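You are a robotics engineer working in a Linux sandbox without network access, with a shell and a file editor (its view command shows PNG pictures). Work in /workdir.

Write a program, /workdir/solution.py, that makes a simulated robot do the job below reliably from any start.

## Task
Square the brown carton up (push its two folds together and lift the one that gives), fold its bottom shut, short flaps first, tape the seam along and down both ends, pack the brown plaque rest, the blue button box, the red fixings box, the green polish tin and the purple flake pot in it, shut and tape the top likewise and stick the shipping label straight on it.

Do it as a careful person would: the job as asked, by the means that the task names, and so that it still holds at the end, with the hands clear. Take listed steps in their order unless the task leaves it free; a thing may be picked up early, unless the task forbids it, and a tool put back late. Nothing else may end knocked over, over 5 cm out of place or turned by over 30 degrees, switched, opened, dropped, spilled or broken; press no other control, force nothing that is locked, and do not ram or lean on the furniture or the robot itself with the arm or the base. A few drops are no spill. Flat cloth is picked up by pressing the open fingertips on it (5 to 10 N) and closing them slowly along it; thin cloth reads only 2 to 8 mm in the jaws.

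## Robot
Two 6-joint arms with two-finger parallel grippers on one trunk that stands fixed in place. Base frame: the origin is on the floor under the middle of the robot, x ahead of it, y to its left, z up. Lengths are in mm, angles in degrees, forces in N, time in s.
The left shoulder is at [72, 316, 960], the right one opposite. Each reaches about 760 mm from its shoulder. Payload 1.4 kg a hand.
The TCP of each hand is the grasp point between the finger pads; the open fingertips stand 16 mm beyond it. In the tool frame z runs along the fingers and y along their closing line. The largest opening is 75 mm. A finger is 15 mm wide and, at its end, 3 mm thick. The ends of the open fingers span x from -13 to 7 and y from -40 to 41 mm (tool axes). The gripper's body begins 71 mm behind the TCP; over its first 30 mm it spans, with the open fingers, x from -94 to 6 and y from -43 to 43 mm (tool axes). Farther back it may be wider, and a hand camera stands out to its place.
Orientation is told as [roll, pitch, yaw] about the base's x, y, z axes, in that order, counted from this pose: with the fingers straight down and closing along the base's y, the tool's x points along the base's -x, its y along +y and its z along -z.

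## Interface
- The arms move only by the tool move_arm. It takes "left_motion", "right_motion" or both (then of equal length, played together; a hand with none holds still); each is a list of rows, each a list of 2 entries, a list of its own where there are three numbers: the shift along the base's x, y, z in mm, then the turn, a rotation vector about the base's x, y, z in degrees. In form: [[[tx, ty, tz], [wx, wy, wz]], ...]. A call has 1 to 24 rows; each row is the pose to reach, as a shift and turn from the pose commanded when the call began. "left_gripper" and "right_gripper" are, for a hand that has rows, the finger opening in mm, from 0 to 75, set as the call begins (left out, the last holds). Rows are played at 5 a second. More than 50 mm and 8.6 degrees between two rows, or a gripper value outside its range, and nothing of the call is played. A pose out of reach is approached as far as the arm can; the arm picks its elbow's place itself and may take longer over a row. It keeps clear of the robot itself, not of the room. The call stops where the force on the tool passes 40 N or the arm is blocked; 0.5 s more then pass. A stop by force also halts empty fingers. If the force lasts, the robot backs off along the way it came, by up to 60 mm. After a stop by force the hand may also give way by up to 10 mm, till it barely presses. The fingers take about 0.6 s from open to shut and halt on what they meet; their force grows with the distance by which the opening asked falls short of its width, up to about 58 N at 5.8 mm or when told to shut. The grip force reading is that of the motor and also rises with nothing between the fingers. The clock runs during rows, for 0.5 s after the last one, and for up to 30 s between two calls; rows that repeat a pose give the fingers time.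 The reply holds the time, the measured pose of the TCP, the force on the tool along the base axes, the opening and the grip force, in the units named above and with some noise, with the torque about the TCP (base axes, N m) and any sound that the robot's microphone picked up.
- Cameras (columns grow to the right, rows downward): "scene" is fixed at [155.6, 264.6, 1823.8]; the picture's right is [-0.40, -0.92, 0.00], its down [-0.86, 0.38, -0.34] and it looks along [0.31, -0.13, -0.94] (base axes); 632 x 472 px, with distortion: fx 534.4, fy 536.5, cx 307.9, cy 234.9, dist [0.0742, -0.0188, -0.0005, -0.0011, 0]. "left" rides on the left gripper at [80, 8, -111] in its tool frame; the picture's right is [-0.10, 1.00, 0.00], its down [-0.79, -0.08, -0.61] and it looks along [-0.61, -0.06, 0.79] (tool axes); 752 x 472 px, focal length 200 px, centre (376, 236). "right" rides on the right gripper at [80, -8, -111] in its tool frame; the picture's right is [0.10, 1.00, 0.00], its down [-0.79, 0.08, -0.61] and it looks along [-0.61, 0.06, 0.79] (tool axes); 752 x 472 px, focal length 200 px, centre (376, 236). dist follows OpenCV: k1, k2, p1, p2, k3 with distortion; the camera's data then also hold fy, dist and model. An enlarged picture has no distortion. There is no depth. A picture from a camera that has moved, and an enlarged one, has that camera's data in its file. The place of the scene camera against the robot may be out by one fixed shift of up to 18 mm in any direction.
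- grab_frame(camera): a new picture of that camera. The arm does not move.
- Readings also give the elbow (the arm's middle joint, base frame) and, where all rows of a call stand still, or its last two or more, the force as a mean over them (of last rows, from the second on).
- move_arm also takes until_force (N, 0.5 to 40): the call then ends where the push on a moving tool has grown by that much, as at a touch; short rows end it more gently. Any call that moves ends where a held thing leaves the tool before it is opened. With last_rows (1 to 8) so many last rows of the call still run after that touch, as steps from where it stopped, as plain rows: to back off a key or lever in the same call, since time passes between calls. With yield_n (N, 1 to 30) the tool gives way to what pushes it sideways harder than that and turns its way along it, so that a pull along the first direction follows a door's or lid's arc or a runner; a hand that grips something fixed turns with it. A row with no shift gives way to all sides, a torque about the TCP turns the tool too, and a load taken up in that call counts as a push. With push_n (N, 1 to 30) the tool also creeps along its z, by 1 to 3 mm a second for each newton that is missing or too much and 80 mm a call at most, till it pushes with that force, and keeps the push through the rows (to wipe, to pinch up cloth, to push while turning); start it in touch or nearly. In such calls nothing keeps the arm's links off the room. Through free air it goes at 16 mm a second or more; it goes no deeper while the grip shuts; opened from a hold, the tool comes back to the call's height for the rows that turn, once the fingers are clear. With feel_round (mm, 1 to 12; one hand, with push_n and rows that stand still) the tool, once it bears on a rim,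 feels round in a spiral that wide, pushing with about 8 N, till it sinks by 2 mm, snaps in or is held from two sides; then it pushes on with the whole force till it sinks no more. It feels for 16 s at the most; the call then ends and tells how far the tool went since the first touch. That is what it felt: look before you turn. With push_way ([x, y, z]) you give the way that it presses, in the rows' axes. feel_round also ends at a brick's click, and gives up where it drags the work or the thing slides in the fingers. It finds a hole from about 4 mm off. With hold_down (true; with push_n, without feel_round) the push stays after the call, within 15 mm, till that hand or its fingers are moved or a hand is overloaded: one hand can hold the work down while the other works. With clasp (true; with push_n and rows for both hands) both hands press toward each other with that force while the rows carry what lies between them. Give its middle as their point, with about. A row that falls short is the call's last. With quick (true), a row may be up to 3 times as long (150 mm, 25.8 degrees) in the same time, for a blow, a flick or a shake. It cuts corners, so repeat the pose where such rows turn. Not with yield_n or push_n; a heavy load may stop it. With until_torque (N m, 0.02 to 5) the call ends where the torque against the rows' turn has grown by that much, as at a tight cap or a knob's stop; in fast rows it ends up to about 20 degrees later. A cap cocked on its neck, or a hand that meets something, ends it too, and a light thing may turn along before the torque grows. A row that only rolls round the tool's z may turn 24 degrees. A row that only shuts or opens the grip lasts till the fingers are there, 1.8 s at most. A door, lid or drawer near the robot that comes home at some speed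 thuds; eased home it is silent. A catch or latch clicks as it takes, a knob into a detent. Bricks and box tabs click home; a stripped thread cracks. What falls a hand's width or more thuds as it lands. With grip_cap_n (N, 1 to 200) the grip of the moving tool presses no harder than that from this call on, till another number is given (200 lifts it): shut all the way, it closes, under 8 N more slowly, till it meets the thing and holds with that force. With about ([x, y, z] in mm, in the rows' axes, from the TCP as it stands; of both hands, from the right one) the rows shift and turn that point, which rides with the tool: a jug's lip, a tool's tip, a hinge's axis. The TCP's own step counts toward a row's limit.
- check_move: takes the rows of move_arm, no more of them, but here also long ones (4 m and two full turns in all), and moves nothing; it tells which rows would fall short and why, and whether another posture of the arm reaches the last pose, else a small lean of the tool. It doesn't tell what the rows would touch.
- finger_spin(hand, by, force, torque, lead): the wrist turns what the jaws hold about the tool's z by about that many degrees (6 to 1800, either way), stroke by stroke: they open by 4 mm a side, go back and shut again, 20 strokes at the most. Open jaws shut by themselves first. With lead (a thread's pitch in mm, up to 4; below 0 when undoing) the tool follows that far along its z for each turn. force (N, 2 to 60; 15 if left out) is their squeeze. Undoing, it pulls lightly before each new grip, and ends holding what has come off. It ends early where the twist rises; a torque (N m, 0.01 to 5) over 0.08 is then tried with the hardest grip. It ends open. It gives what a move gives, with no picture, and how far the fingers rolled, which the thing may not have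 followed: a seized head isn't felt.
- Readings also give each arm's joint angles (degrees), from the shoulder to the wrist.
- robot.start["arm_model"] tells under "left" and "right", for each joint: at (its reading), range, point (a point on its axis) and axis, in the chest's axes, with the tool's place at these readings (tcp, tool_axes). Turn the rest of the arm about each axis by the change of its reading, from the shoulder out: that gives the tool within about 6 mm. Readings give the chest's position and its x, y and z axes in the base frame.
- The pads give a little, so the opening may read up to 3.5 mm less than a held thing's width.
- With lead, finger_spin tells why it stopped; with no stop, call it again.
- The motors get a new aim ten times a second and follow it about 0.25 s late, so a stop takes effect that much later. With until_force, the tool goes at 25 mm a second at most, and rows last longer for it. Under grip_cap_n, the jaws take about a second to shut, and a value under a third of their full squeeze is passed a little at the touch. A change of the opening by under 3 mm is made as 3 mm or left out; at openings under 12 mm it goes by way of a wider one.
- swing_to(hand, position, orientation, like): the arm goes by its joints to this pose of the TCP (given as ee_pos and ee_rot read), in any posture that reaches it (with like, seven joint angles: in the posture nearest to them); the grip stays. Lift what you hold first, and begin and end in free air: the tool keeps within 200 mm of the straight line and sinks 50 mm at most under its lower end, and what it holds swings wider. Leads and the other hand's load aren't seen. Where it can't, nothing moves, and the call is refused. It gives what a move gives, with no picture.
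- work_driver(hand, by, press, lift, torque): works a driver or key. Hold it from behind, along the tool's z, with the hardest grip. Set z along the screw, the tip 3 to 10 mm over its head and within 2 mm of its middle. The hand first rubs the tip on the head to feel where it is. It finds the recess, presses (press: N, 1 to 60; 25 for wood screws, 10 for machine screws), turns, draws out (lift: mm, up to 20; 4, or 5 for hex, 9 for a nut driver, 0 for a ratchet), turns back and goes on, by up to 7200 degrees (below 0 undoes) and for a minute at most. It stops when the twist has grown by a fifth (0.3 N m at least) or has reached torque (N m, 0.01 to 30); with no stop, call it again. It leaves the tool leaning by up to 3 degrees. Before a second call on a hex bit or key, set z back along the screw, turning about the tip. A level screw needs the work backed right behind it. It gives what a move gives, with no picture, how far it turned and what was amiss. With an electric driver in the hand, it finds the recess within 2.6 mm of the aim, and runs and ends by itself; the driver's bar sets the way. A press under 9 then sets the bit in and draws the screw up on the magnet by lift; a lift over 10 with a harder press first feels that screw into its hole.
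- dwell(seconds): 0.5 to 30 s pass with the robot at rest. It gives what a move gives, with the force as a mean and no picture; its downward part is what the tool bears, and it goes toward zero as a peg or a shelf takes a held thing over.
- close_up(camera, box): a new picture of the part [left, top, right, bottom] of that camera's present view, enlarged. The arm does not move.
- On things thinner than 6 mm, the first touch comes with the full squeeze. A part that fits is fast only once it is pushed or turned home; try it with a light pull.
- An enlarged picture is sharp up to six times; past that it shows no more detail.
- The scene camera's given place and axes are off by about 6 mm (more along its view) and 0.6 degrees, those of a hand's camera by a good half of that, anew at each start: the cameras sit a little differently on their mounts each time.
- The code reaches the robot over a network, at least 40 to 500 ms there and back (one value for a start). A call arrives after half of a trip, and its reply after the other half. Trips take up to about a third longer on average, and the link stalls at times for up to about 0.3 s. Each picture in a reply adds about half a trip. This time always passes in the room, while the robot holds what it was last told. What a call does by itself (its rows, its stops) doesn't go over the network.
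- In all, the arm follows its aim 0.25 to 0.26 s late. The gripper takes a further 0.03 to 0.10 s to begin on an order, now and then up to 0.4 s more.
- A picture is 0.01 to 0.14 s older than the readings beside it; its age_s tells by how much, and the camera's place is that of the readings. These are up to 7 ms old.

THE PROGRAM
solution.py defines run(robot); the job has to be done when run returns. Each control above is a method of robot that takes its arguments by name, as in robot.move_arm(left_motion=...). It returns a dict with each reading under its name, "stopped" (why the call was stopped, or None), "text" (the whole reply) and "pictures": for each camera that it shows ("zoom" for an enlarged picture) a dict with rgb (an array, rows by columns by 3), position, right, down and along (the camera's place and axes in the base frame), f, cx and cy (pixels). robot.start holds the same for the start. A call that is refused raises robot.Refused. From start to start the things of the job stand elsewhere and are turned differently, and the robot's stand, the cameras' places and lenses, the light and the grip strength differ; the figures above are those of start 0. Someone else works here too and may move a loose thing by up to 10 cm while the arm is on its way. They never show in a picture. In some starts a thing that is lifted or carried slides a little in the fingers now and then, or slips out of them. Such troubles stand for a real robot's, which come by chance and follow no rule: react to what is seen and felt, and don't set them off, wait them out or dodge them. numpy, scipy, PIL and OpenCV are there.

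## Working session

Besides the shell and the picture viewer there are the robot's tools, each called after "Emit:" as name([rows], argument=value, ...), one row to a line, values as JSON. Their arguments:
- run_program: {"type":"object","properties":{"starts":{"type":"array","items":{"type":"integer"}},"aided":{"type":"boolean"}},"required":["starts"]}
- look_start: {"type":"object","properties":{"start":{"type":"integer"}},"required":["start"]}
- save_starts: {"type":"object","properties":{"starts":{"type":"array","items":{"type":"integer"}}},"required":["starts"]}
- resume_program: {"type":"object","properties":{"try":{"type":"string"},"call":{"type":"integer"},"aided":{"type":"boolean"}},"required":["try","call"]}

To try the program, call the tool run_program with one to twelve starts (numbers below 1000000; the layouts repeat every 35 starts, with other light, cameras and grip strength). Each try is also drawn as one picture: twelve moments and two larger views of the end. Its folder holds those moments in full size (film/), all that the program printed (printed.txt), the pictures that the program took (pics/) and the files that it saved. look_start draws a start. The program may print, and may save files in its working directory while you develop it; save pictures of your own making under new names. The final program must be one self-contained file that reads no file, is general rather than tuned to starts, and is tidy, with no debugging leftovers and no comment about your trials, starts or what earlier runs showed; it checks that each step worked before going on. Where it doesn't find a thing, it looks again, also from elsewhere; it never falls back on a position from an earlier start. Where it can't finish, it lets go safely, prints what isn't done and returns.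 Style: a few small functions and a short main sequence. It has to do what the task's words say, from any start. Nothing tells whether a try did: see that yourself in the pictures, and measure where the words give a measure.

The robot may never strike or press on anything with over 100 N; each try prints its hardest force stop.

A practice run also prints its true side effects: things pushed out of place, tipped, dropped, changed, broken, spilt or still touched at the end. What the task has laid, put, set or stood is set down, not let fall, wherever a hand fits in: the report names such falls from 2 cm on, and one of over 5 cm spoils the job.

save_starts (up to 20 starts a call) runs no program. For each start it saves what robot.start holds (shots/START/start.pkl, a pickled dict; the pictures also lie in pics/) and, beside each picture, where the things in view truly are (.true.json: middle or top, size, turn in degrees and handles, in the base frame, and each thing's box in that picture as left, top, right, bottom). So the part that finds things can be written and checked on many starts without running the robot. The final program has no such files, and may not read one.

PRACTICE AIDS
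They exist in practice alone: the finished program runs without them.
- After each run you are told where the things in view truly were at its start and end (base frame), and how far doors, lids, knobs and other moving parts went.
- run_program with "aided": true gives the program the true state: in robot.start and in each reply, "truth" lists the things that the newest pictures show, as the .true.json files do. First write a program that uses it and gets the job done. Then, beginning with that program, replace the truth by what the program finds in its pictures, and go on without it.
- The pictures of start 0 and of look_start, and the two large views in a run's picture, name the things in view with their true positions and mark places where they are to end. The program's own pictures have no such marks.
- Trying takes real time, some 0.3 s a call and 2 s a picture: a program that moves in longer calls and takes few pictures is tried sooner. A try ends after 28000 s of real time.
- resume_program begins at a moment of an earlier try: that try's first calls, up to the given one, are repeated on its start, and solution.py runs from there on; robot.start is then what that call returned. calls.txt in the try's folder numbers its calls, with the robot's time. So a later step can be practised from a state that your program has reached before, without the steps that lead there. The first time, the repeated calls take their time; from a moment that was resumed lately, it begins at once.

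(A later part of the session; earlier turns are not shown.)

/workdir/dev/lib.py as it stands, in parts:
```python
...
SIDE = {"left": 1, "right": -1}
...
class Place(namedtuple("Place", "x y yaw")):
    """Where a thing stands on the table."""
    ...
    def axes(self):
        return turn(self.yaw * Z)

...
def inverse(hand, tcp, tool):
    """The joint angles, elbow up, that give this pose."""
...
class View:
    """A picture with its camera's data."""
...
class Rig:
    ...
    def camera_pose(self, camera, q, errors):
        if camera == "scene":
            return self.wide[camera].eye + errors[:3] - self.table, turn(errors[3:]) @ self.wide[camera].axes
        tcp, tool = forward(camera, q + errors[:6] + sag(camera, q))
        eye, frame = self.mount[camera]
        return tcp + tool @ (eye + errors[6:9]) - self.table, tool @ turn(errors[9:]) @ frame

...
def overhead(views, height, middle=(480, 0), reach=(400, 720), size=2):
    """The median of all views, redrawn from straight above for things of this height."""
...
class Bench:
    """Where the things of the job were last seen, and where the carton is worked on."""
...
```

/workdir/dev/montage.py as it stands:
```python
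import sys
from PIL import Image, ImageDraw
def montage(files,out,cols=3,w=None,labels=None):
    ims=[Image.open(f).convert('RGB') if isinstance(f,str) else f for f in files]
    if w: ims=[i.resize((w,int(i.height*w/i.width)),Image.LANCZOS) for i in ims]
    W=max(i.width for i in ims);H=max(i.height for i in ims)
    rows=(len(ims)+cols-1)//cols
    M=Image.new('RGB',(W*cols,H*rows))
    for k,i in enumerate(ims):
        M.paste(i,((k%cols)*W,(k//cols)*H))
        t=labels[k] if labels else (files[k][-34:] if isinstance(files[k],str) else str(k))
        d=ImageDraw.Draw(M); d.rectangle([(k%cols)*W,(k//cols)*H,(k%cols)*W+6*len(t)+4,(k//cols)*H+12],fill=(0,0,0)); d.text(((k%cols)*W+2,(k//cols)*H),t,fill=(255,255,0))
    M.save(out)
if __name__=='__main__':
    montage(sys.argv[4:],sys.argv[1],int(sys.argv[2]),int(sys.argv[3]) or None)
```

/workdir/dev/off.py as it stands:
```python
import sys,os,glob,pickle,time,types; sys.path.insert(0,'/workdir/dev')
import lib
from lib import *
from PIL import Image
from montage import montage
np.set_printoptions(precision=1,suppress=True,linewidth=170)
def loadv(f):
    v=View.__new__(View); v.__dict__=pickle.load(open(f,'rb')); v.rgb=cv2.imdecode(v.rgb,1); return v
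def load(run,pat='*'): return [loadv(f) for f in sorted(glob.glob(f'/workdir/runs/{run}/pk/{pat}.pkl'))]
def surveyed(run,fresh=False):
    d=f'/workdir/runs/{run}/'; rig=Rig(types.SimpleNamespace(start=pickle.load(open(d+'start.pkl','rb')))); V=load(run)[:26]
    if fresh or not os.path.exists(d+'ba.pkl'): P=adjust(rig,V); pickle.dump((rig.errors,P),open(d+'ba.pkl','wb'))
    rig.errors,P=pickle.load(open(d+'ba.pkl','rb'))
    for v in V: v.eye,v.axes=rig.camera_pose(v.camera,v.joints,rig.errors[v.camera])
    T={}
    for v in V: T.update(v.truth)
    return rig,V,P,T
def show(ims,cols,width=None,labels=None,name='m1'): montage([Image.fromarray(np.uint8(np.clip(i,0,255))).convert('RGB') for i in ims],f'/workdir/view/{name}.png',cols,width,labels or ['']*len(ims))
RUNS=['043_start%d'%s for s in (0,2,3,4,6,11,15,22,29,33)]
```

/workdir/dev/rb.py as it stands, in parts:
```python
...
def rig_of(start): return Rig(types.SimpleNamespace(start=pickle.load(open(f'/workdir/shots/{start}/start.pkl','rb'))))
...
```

View /workdir/view/m1.png

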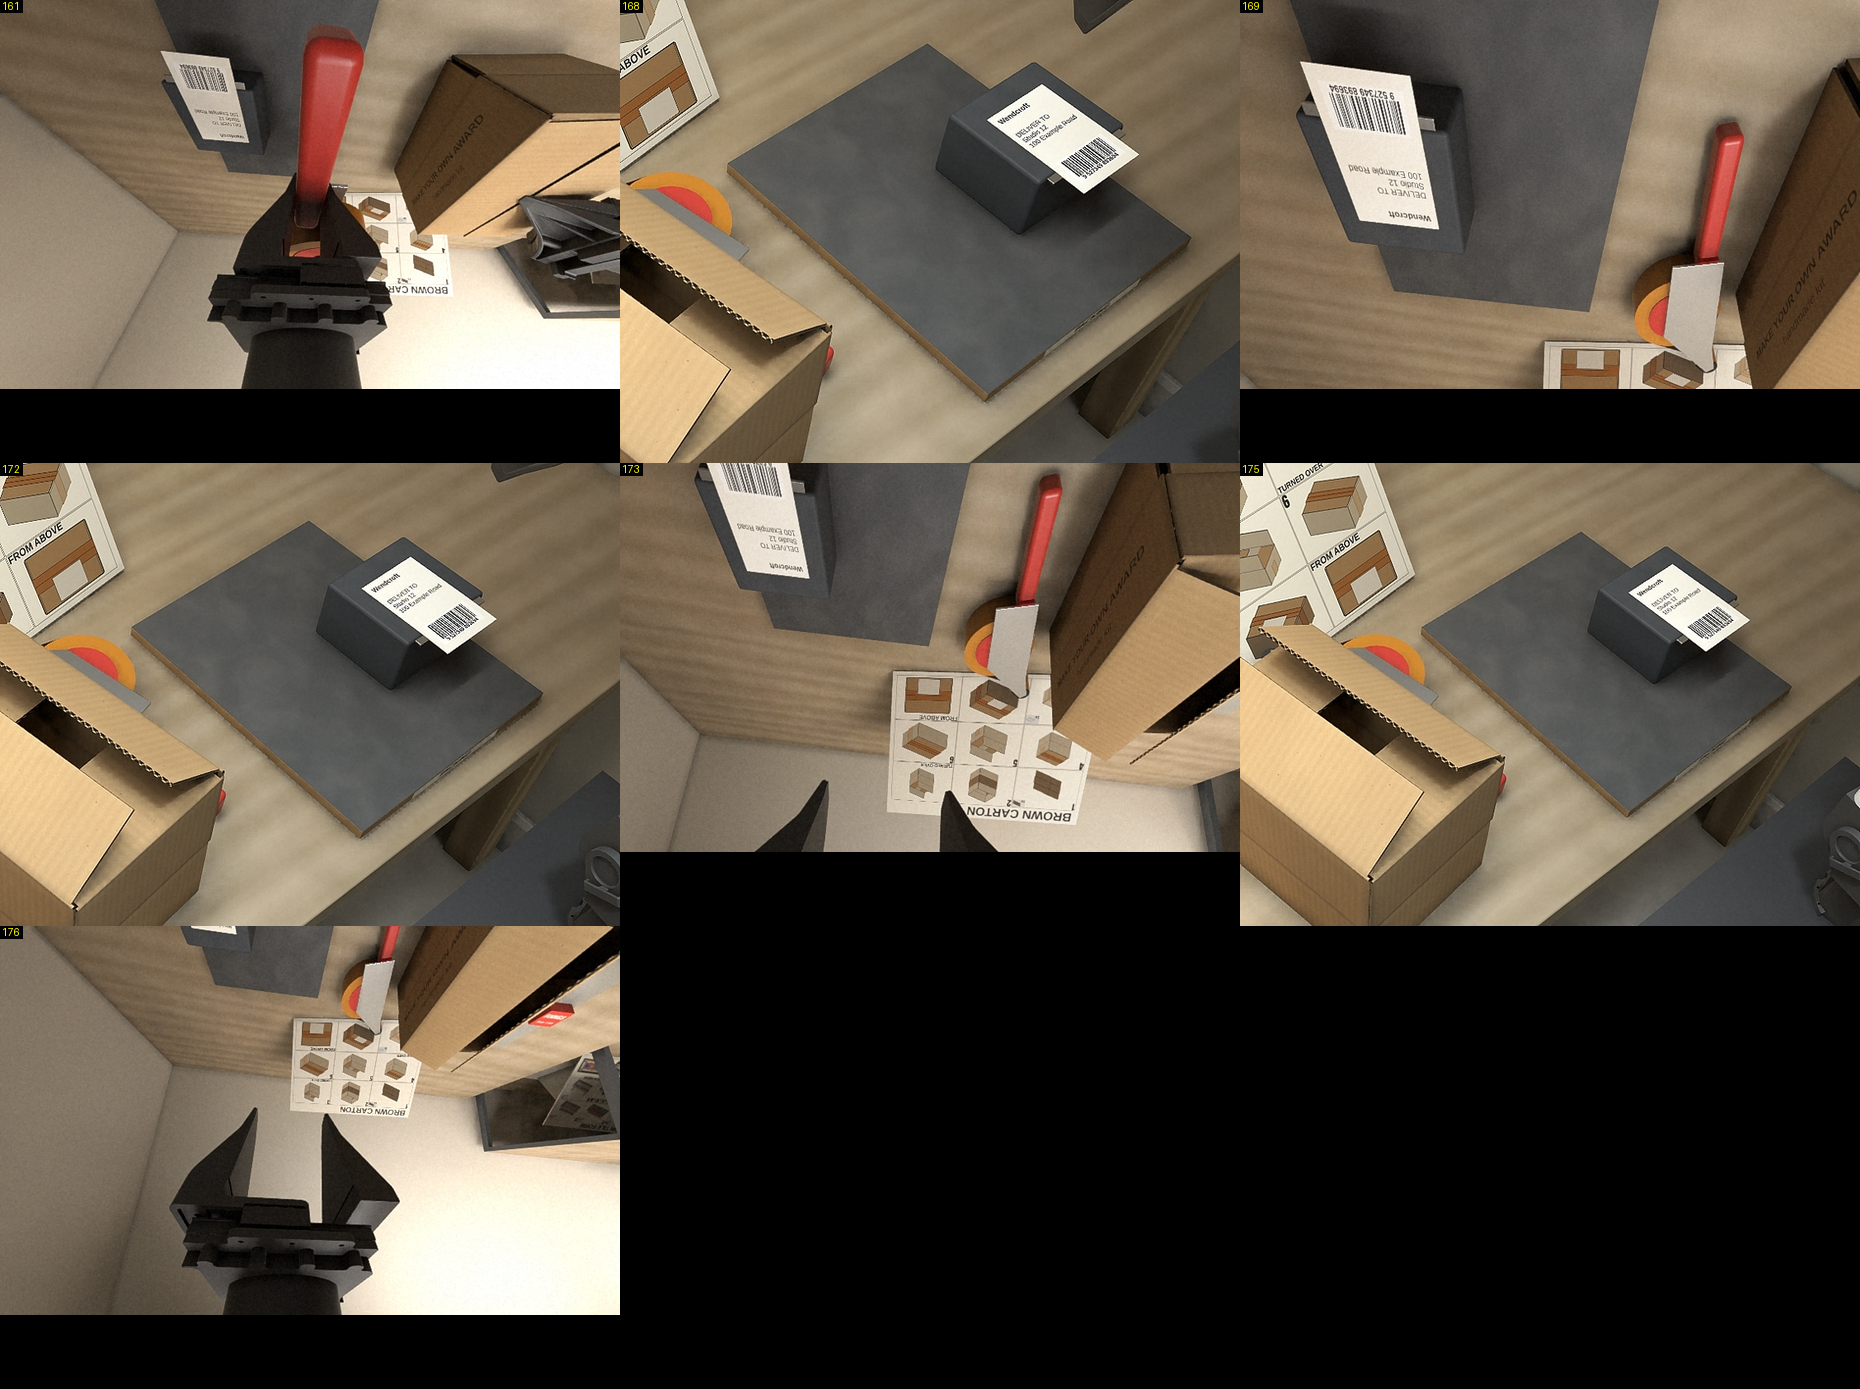

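View /workdir/runs/102_start189/film.png

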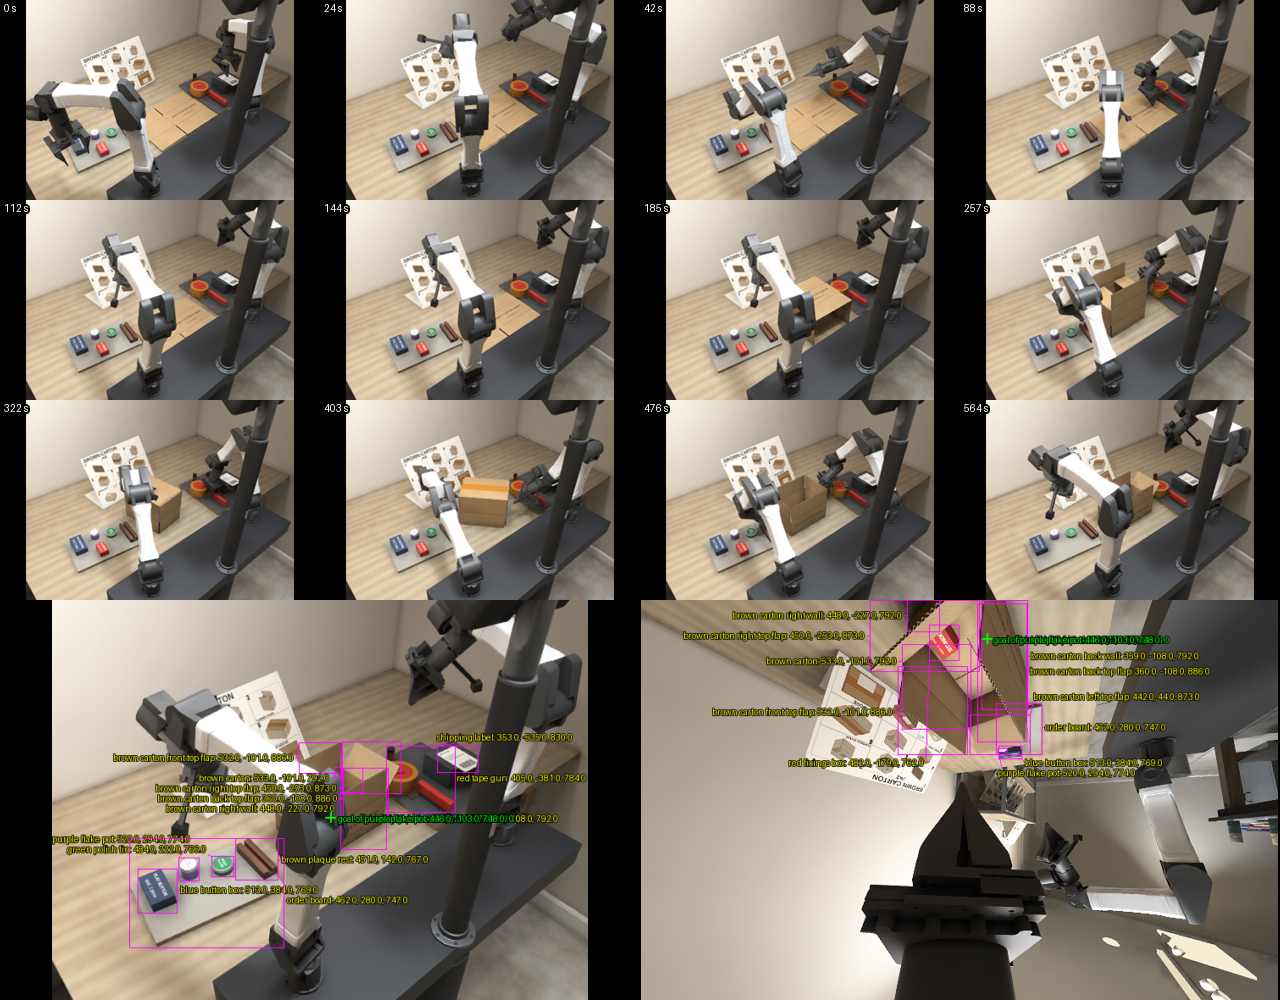

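```bash
cd /workdir; grep -H "right hand): the held\|Giving up" runs/{079,08?,09?,10?}_*/printed.txt | cut -c1-170; cat dev/rb.py; cat dev/mk.py; ls dev | tr '\n' ' '
```

```text
runs/090_start73/printed.txt:Giving up: the purple flake pot is not to be seen. Not done: pack it, shut and tape its top, label it.
runs/090_start80/printed.txt:Giving up: the carton cannot be slid into place. Not done: shut and tape its top, label it.
runs/092_start104/printed.txt:Giving up: the carton is not to be seen. Not done: shut and tape its bottom, stand it upright, pack it, shut and tape its top, label it.
runs/096_start141/printed.txt:Backing off: stopped in row 7 (right hand): the held thing left the tool; the commanded pose is now the measured one
runs/096_start148/printed.txt:Giving up: the purple flake pot is not to be seen. Not done: pack it, shut and tape its top, label it.
runs/096_start153/printed.txt:Backing off: stopped in row 6 (right hand): the held thing left the tool; the commanded pose is now the measured one
runs/102_start181/printed.txt:Backing off: stopped in row 7 (right hand): the held thing left the tool; the commanded pose is now the measured one
runs/102_start188/printed.txt:Backing off: stopped in row 6 (right hand): the held thing left the tool; the commanded pose is now the measured one
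runs/102_start188/printed.txt:Giving up: the tape gun is not to be seen. Not done: shut and tape its bottom, stand it upright, pack it, shut and tape its top, label it.
runs/102_start189/printed.txt:Giving up: stopped in row 1 (left hand): the held thing left the tool; the commanded pose is now the measured one. Not done: pack it, shut a
"""rebuild the state of a plain run: rb.py RUN START"""
from off import *
import json
def views_of(rig,run):
    V=[]
    for f in sorted(glob.glob(f'/workdir/runs/{run}/pics/*.png'))[3:]:
        j=json.load(open(f[:-3]+'json')); j['rgb']=np.array(Image.open(f).convert('RGB'))
        cam=f[:-4].split('_')[-1]
        if cam=='zoom': cam='scene' if np.linalg.norm(vec(*j['position'])-rig.wide['scene'].eye)<5 else 'left'
        v=View(cam,j); v.n=int(f.split('/')[-1][:3])
        if cam in SIDE:
            e,fr=rig.mount[cam]; tool=v.axes@fr.T; v.joints=inverse(cam,v.eye-tool@e,tool)
        v.eye,v.axes=rig.camera_pose(cam,v.joints,rig.errors[cam]); V.append(v)
    return V
def rig_of(start): return Rig(types.SimpleNamespace(start=pickle.load(open(f'/workdir/shots/{start}/start.pkl','rb'))))
if __name__=='__main__':
    run,start=sys.argv[1:3]; rig=rig_of(start); bench=Bench(rig,views_of(rig,run)[:26])
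    print(rig.errors,rig.table,bench.packing,bench.order,list(bench.items.values()))
    d={k:v for k,v in rig.__dict__.items() if k not in('robot','reply','wide')}; d['aim']={h:tuple(a) for h,a in rig.aim.items()}; d['wide']={c:v.__dict__ for c,v in rig.wide.items()}
    d['load']={}; d['obstacles']=bench.obstacles; b={k:tuple(v) for k,v in bench.__dict__.items() if isinstance(v,Place)}
    pickle.dump((d,b,[tuple(p) for p in bench.items.values()],{k:v for k,v in rig.reply.items() if k!='pictures'}),open(f'/workdir/runs/{run}/state_1.pkl','wb'))
"""mk.py [harness file]: build solution.py (plus dev/lib.py for offline use)"""
import glob,sys
src=''.join(open(f).read() for f in sorted(glob.glob('/workdir/dev/src/*.py'))).rstrip()+'\n'
open('/workdir/dev/lib.py','w').write(src)
if len(sys.argv)>1: src+='\n\n'+open('/workdir/dev/harness.py').read()+'\n'+(sys.stdin.read() if sys.argv[1]=='-' else '')
open('/workdir/solution.py','w').write(src)
__pycache__ a174.py a174b.py ba.py br.py c1.py c2.py c3.py c4.py c5.py c6.py cal_0.pkl cal_29.pkl cal_7.pkl design.py dry.py ed.py fitshow.py g1.py g10.py g11.py g12.py g2.py g3.py g4.py g5.py g6.py g7.py g8.py g9.py gb.py gun.py harness.py hb.py ib.py ib2.py k0.py kin.py lay.py lib.py mk.py montage.py moved.py off.py p1.py p2.py pb.py pb2.py rb.py ro.py sb.py sb2.py sh.py solution_096.py solution_100.py solution_102.py sp.py src src_bak_066 src_bak_070 src_bak_072 src_bak_073 src_bak_075 src_bak_079 src_bak_086 src_bak_090 src_bak_092 src_bak_094 src_bak_098 src_bak_100 t.py t1.py t10.py t2.py t3.py t4.py t5.py t6.py t7.py t8.py t9.py tabs.py tp.py v1.py v2.py v3.py v4.py vb.py vis.py vs.py vx.py wall.py wb.py xlib.py 
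```

Emit:
save_starts(starts=[188])

```text
shots/188: start.pkl, pics/000_scene.true.json, pics/000_right.true.json, pics/000_left.true.json
```

```bash
cd /workdir/dev; cat harness.py; cat off.py; cat fitshow.py; grep -n "def stand_back" -B8 -A8 lib.py; time python rb.py 102_start188 188
```

```text
import sys,os,pickle,time,traceback,copy
np.set_printoptions(precision=1,suppress=True,linewidth=170)
sys.stdout=open('log.txt','w',buffering=1)
H=dict(n=0,truth={},fresh={},t0=time.time(),seen={})
_call=Rig.call; _look=Rig.look; _best=best_fit; _glimpse=glimpse
def call(s,c,**k):
    H['n']+=1; r=_call(s,c,**k); H['t']=s.reply.get('time',0)
    notes=[l[:170] for l in r.get('text','').split('\n') if not l.startswith(('left_','right_','time','chest')) and 'joints allow' not in l and 'stops so far' not in l] if c not in('grab_frame','close_up') else []
    if notes: print('  NOTE',H['n'],notes)
    if c in('move_arm','dwell'): print('    .',H['n'],'t%.0f'%H['t'],[f.name+':%d'%f.lineno for f in traceback.extract_stack() if f.name not in('call','play','move','both','swing','grip','wait','roll','take')][-1],*['%s %s e%s F%s w%.0f'%(h[0],s.where(h,s.aim[h].at).round().astype(int),(s.where(h,s.aim[h].at)-s.aim[h].point).round().astype(int),np.round(s.reply[h+'_wrist_force']).astype(int),s.width(h)) for h in SIDE if h+'_motion' in k])
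    if r.get('truth') and c in('grab_frame','close_up'): H['fresh']={x['name'].replace('brown carton ','').replace('brown carton','carton'):x for x in r['truth']}; H['truth'].update(H['fresh']); H['seen'].update(H['fresh'])
    if c=='move_arm' and H.get('film'): snap(s)
    if c=='move_arm' and H.get('gun') and 'right' in s.load: print('  GUN',s.look('right').n)
    return r
def cart(T):
    out=''
    for a,b in (('left wall','right wall'),('carton','back wall')):
        if a in T and b in T: out=' true %s'%((vec(*T[a]['centre'])+T[b]['centre'])/2).astype(int)
    if 'carton' in T: out+=' yaw %d tilt %d'%(T['carton']['yaw'],T['carton']['tilt'])
    return out+' '+' '.join('%s%d'%(''.join(w[0] for w in n.split()[:2]),x['now']) for n,x in sorted(T.items()) if 'now' in x and n not in('left wall','back wall') and (abs(x['now'])>=1 or 'wall' in n))
def snap(rig,cam=None,at=None,r=None):
    f=H.get('film') or (0,(430,0,80),260,'scene',()); c=vec(*(at if at is not None else f[1])); r=r or f[2]
    v=rig.look(cam or f[3],c+r*vec(X,-X,Y,-Y)*(.75,1,0)); T=v.truth
    print('   snap',v.n,cart(T),*['| %s %s y%d t%d'%(n[:10],vec(*x['centre']).astype(int),x.get('yaw',0),x.get('tilt',0)) for n,x in T.items() if any(w in n for w in f[4]) and 'centre' in x]); return v
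def film(n,at=(430,0,80),r=260,cam='scene',names=()):
    global MOST_ROWS
    MOST_ROWS=n or 24; H['film']=n and (n,at,r,cam,names)
def look(s,cam,points=None):
    v=_look(s,cam,points); v.n=H['n']; v.truth=H['fresh']; os.makedirs('pk',exist_ok=True)
    d=dict(v.__dict__); d['rgb']=cv2.imencode('.png',d['rgb'])[1]; pickle.dump(d,open('pk/%03d_%s.pkl'%(H['n'],cam),'wb')); return v
def glimpse(rig,*a,**k):
    L=sys._getframe(1).f_locals; H['name']=H.get('force') or L.get('name','label'); H['seen']={}; return _glimpse(rig,*a,**k)
def best_fit(views,shapes,guess,reach,twist):
    t=time.process_time(); R=_best(views,shapes,guess,reach,twist); r=(R[0],*R[1]); T=H['seen']; out=''
    pickle.dump(([v.n for v in views],{(str(k) if isinstance(k,Item) else k):v for k,v in shapes.items()},tuple(guess),reach,twist,str(r[0]) if isinstance(r[0],Item) else r[0],tuple(r[1]),r[2],H['name']),open('pk/%03d.fit'%H['n'],'wb'))
    if H['name']=='carton' and T: out=cart(T)
    else: out=''.join(' true %s yaw %s tilt %s'%(x.get('centre'),x.get('yaw'),x.get('tilt')) for n,x in T.items() if H['name'] in n and 'feeder' not in n)
    print('SEE',H['n'],'t%.0f'%H['t'],H['name'],(type(r[0]).__name__,r[0].top) if isinstance(r[0],Item) else r[0],vec(*r[1]),'off',vec(*r[1])-guess,'s%.2f cpu%.0f'%(r[2],time.process_time()-t)+out); return R
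Rig.call=call; Rig.look=look
def keep(rig,bench,label):
    H['rb']=rig,bench
    d={k:v for k,v in rig.__dict__.items() if k not in('robot','reply','wide')}; d['aim']={h:tuple(a) for h,a in rig.aim.items()}; d['wide']={c:v.__dict__ for c,v in rig.wide.items()}
    d['load']={h:(tuple(l[0]),)+tuple(l[1:]) for h,l in rig.load.items()}; d['obstacles']=getattr(bench,'obstacles',None); b={k:tuple(v) for k,v in bench.__dict__.items() if isinstance(v,Place)}
    pickle.dump((d,b,[tuple(p) for p in bench.items.values()],{k:v for k,v in rig.reply.items() if k!='pictures'}),open('state_%d.pkl'%H['n'],'wb')); print('==',H['n'],'t%.0f'%H['t'],'real %.0f'%(time.time()-H['t0']),label)
def resumed(robot,run,n):
    d,b,items,reply=pickle.load(open(f'/workdir/runs/{run}/state_{n}.pkl','rb')); rig=Rig.__new__(Rig); rig.__dict__=d; rig.robot=robot; rig.reply=reply; H['n']=n; H['t']=reply['time']
    rig.aim={h:Aim(*a) for h,a in d['aim'].items()}; rig.load={h:Load(Aim(*l[0]),*l[1:]) for h,l in d['load'].items() if len(l)==4}
    for c,x in list(d['wide'].items()): rig.wide[c]=View.__new__(View); rig.wide[c].__dict__=x
    bench=Bench.__new__(Bench); bench.__dict__={k:Place(*v) for k,v in b.items()}; bench.items={i:Place(*p) for i,p in zip(ITEMS,items)}; bench.obstacles=d.pop('obstacles',None); bench.__dict__.setdefault('packing',bench.spot); H['rb']=rig,bench; return rig,bench
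def kept(f):
    def g(rig,bench,*a,**k): keep(rig,bench,f.__name__); return f(rig,bench,*a,**k)
    return g
for _n in 'turn_over bring fold_short_flaps fold_long_flaps take_gun lay_gun_down take_item'.split(): globals()[_n]=kept(globals()[_n])
STEPS=[(a,kept(f)) for a,f in STEPS]
def rest_of(rig,bench,first,last=99):
    for _,f in STEPS[first:last]: f(rig,bench)
_let_go=let_go
def let_go(rig):
    print('EXC failed',['%s:%d'%(f.name,f.lineno) for f in traceback.extract_tb(sys.exc_info()[2])][-7:])
    if 'rb' in H: keep(*H['rb'],'failed')
    _let_go(rig)
main=run
def run(robot):
    try: main(robot)
    except BaseException as e: print('EXC',repr(e)[:300],['%s:%d'%(f.name,f.lineno) for f in traceback.extract_tb(e.__traceback__)][-7:])
    if 'rb' in H: keep(*H['rb'],'end')

_ho=handle_edges; _it=is_taped; _st=still_there
def handle_edges(rig):
    m=_ho(rig); t=sys._getframe(1).f_locals.get('seated') if sys._getframe(1).f_code.co_name=='sits_firmly' else None
    print('  HANDLE',H['n'],'seat' if t is None else '%.2f'%(cv2.matchTemplate(m,t,cv2.TM_CCORR).max()/(t*t).sum()),H['fresh'].get('red tape gun',{}).get('tilt')); return m
def still_there(rig,hand,*a):
    L=sys._getframe(1).f_locals; H['force']=L['item'].name if 'item' in L else 'tape gun'; r=_st(rig,hand,*a); del H['force']; print('  STILL',H['n'],r); return r
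def is_taped(*a): r=_it(*a); print('  TAPED',H['n'],r); return r
def midway(robot,run,state,n):
    rig,bench=resumed(robot,run,state); rig.reply=robot.start; H['n']=n; rig.take_over(); return rig,bench
_si=shows_inside
def shows_inside(rig,bench,item):
    H['force']=item.name; r=_si(rig,bench,item); del H['force']; print('  INSIDE',H['n'],r); return r
import sys,os,glob,pickle,time,types; sys.path.insert(0,'/workdir/dev')
import lib
from lib import *
from PIL import Image
from montage import montage
np.set_printoptions(precision=1,suppress=True,linewidth=170)
def loadv(f):
    v=View.__new__(View); v.__dict__=pickle.load(open(f,'rb')); v.rgb=cv2.imdecode(v.rgb,1); return v
def load(run,pat='*'): return [loadv(f) for f in sorted(glob.glob(f'/workdir/runs/{run}/pk/{pat}.pkl'))]
def surveyed(run,fresh=False):
    d=f'/workdir/runs/{run}/'; rig=Rig(types.SimpleNamespace(start=pickle.load(open(d+'start.pkl','rb')))); V=load(run)[:26]
    if fresh or not os.path.exists(d+'ba.pkl'): P=adjust(rig,V); pickle.dump((rig.errors,P),open(d+'ba.pkl','wb'))
    rig.errors,P=pickle.load(open(d+'ba.pkl','rb'))
    for v in V: v.eye,v.axes=rig.camera_pose(v.camera,v.joints,rig.errors[v.camera])
    T={}
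    for v in V: T.update(v.truth)
    return rig,V,P,T
def show(ims,cols,width=None,labels=None,name='m1'): montage([Image.fromarray(np.uint8(np.clip(i,0,255))).convert('RGB') for i in ims],f'/workdir/view/{name}.png',cols,width,labels or ['']*len(ims))
RUNS=['043_start%d'%s for s in (0,2,3,4,6,11,15,22,29,33)]
"""fitshow.py RUN N [N...]: views of a fit with the winning shape drawn; prints all states' scores"""
from off import *
def loadfit(run,n):
    ns,shapes,guess,reach,twist,st,pl,sc,name=pickle.load(open(f'/workdir/runs/{run}/pk/{n:03d}.fit','rb'))
    return [load(run,'%03d_*'%k)[0] for k in ns],shapes,Place(*guess),reach,twist,st,Place(*pl),sc,name
def draw(v,faces,pl,col=(0,255,0),im=None):
    im=v.rgb.copy() if im is None else im; pts=next(evidence(v,faces,pl,1))[0]
    for p in v.pixels(pts@pl.axes.T+pl.at()): cv2.circle(im,(int(round(p[0])),int(round(p[1]))),1,col,-1)
    return im
if __name__=='__main__':
    ims=[]
    for a in sys.argv[1:]:
        if not a.isdigit(): run=a; continue
        V,shapes,guess,reach,twist,st,pl,sc,name=loadfit(run,int(a))
        print(run,a,name,[(s,vec(*p).round().tolist(),round(float(k),2),int(u)) for s,f in shapes.items() for p,k,u in [fit(V,f,guess,reach,twist)]])
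        ims+=[draw(v,shapes[st],pl) for v in V]
    show(ims,len(V),500)
590-    return views + [rig.look("scene", np.array([(x, y + side, 0) for x in (300, 750) for side in (-200, 200)]))
591-                    for y in (-380, 0, 380)]
592-
593-
594-def watching(hand, y=0):
595-    return Aim(vec(330, y + 270 * SIDE[hand], 370), pointing(-52 * SIDE[hand], 43))
596-
597-
598:def stand_back(rig, y=0):
599-    rig.swing(rest=1, **{hand: watching(hand, y) for hand in SIDE})
600-
601-
602-# ---------------------------------------------------------------- shapes: lists of (corners, colour)
603-
604-def rectangle(length, width, z, x=0, y=0, colour=None):
605-    return vec(x, y, z) + vec((1, 1, 0), (-1, 1, 0), (-1, -1, 0), (1, -1, 0)) * (length / 2, width / 2, 0), colour
606-
{'left': array([ 0.6,  0.4, -0.1,  0.1,  2.3, -1.5, -0.7,  1. , -3.1,  0.4,  0.1, -0. ]), 'right': array([ 1. ,  0.3, -0.1, -0.6,  1.9,  4.4, -1.4, -0. ,  3. , -0.2, -0.3,  0. ]), 'scene': array([11.8,  0.2, 13.1,  0. ,  1.2,  0.2])} [  0.    0.  734.2] Place(x=415, y=np.float64(-51.625522516436206), yaw=0) Place(x=np.float64(535.0897258470507), y=np.float64(268.5860599060667), yaw=np.float64(-87.08615519912065)) [Place(x=np.float64(404.1516800229859), y=np.float64(272.2404733802823), yaw=np.float64(-86.84868758628548)), Place(x=np.float64(642.8486111111112), y=np.float64(237.82222222222222), yaw=np.float64(-87.80739858592142)), Place(x=np.float64(555.8509057971014), y=np.float64(318.69951690821256), yaw=np.float64(-86.64426809316969)), Place(x=np.float64(478.49305555555554), y=np.float64(235.89208937198066), yaw=np.float64(0.0)), Place(x=np.float64(557.3578502415459), y=np.float64(215.02252415458935), yaw=np.float64(0.0))]
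real	0m40.495s
user	0m44.728s
sys	0m2.317s
```

```bash
cd /workdir/dev; cat > a188.py <<'E'
from rb import *
import json
def state():
    d,b,items,reply=pickle.load(open('/workdir/runs/102_start188/state_1.pkl','rb'))
    rig=rig_of(188); rig.errors=d['errors']; rig.table=d['table']
    bench=Bench.__new__(Bench); bench.__dict__={k:Place(*v) for k,v in b.items()}
    return rig,bench
def pic(rig,n,cam):
    f=glob.glob(f'/workdir/runs/102_start188/pics/{n:03d}*.png')[0]
    j=json.load(open(f[:-3]+'json')); j['rgb']=np.array(Image.open(f).convert('RGB')); v=View(cam,j); v.n=n
    if cam in SIDE:
        e,fr=rig.mount[cam]; tool=v.axes@fr.T; v.joints=inverse(cam,v.eye-tool@e,tool); v.opening=55
    v.eye,v.axes=rig.camera_pose(cam,v.joints,rig.errors[cam]); return v
if __name__=='__main__':
    rig,bench=state(); print(bench.__dict__)
    V=[pic(rig,n,'right') for n in (169,173,176)]
    show([overhead([v],56,(480,-200),(200,150),.5).rgb for v in V],3,600)
E
python a188.py
```

```text
{'carton': Place(x=np.float64(379.35748275862073), y=np.float64(-70.16151724137933), yaw=np.float64(-1.058320919619297)), 'board': Place(x=np.float64(448.2313448275862), y=np.float64(-416.75775862068963), yaw=np.float64(1.0811309320738005)), 'gun': Place(x=np.float64(444.851742962506), y=np.float64(-332.6415200877971), yaw=np.float64(-1.4411252070344622)), 'label': Place(x=np.float64(407.32225391849533), y=np.float64(-493.287114222428), yaw=np.float64(1.0811309320738005)), 'order': Place(x=np.float64(535.0897258470507), y=np.float64(268.5860599060667), yaw=np.float64(-87.08615519912065)), 'spot': Place(x=415, y=np.float64(-51.625522516436206), yaw=0), 'taping': Place(x=np.float64(445.0), y=-45, yaw=-81), 'packing': Place(x=415, y=np.float64(-51.625522516436206), yaw=0), 'turning': Place(x=415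, y=np.float64(-13.625522516436206), yaw=0), 'flat': Place(x=np.float64(333.402), y=np.float64(-47.625522516436206), yaw=0)}
```

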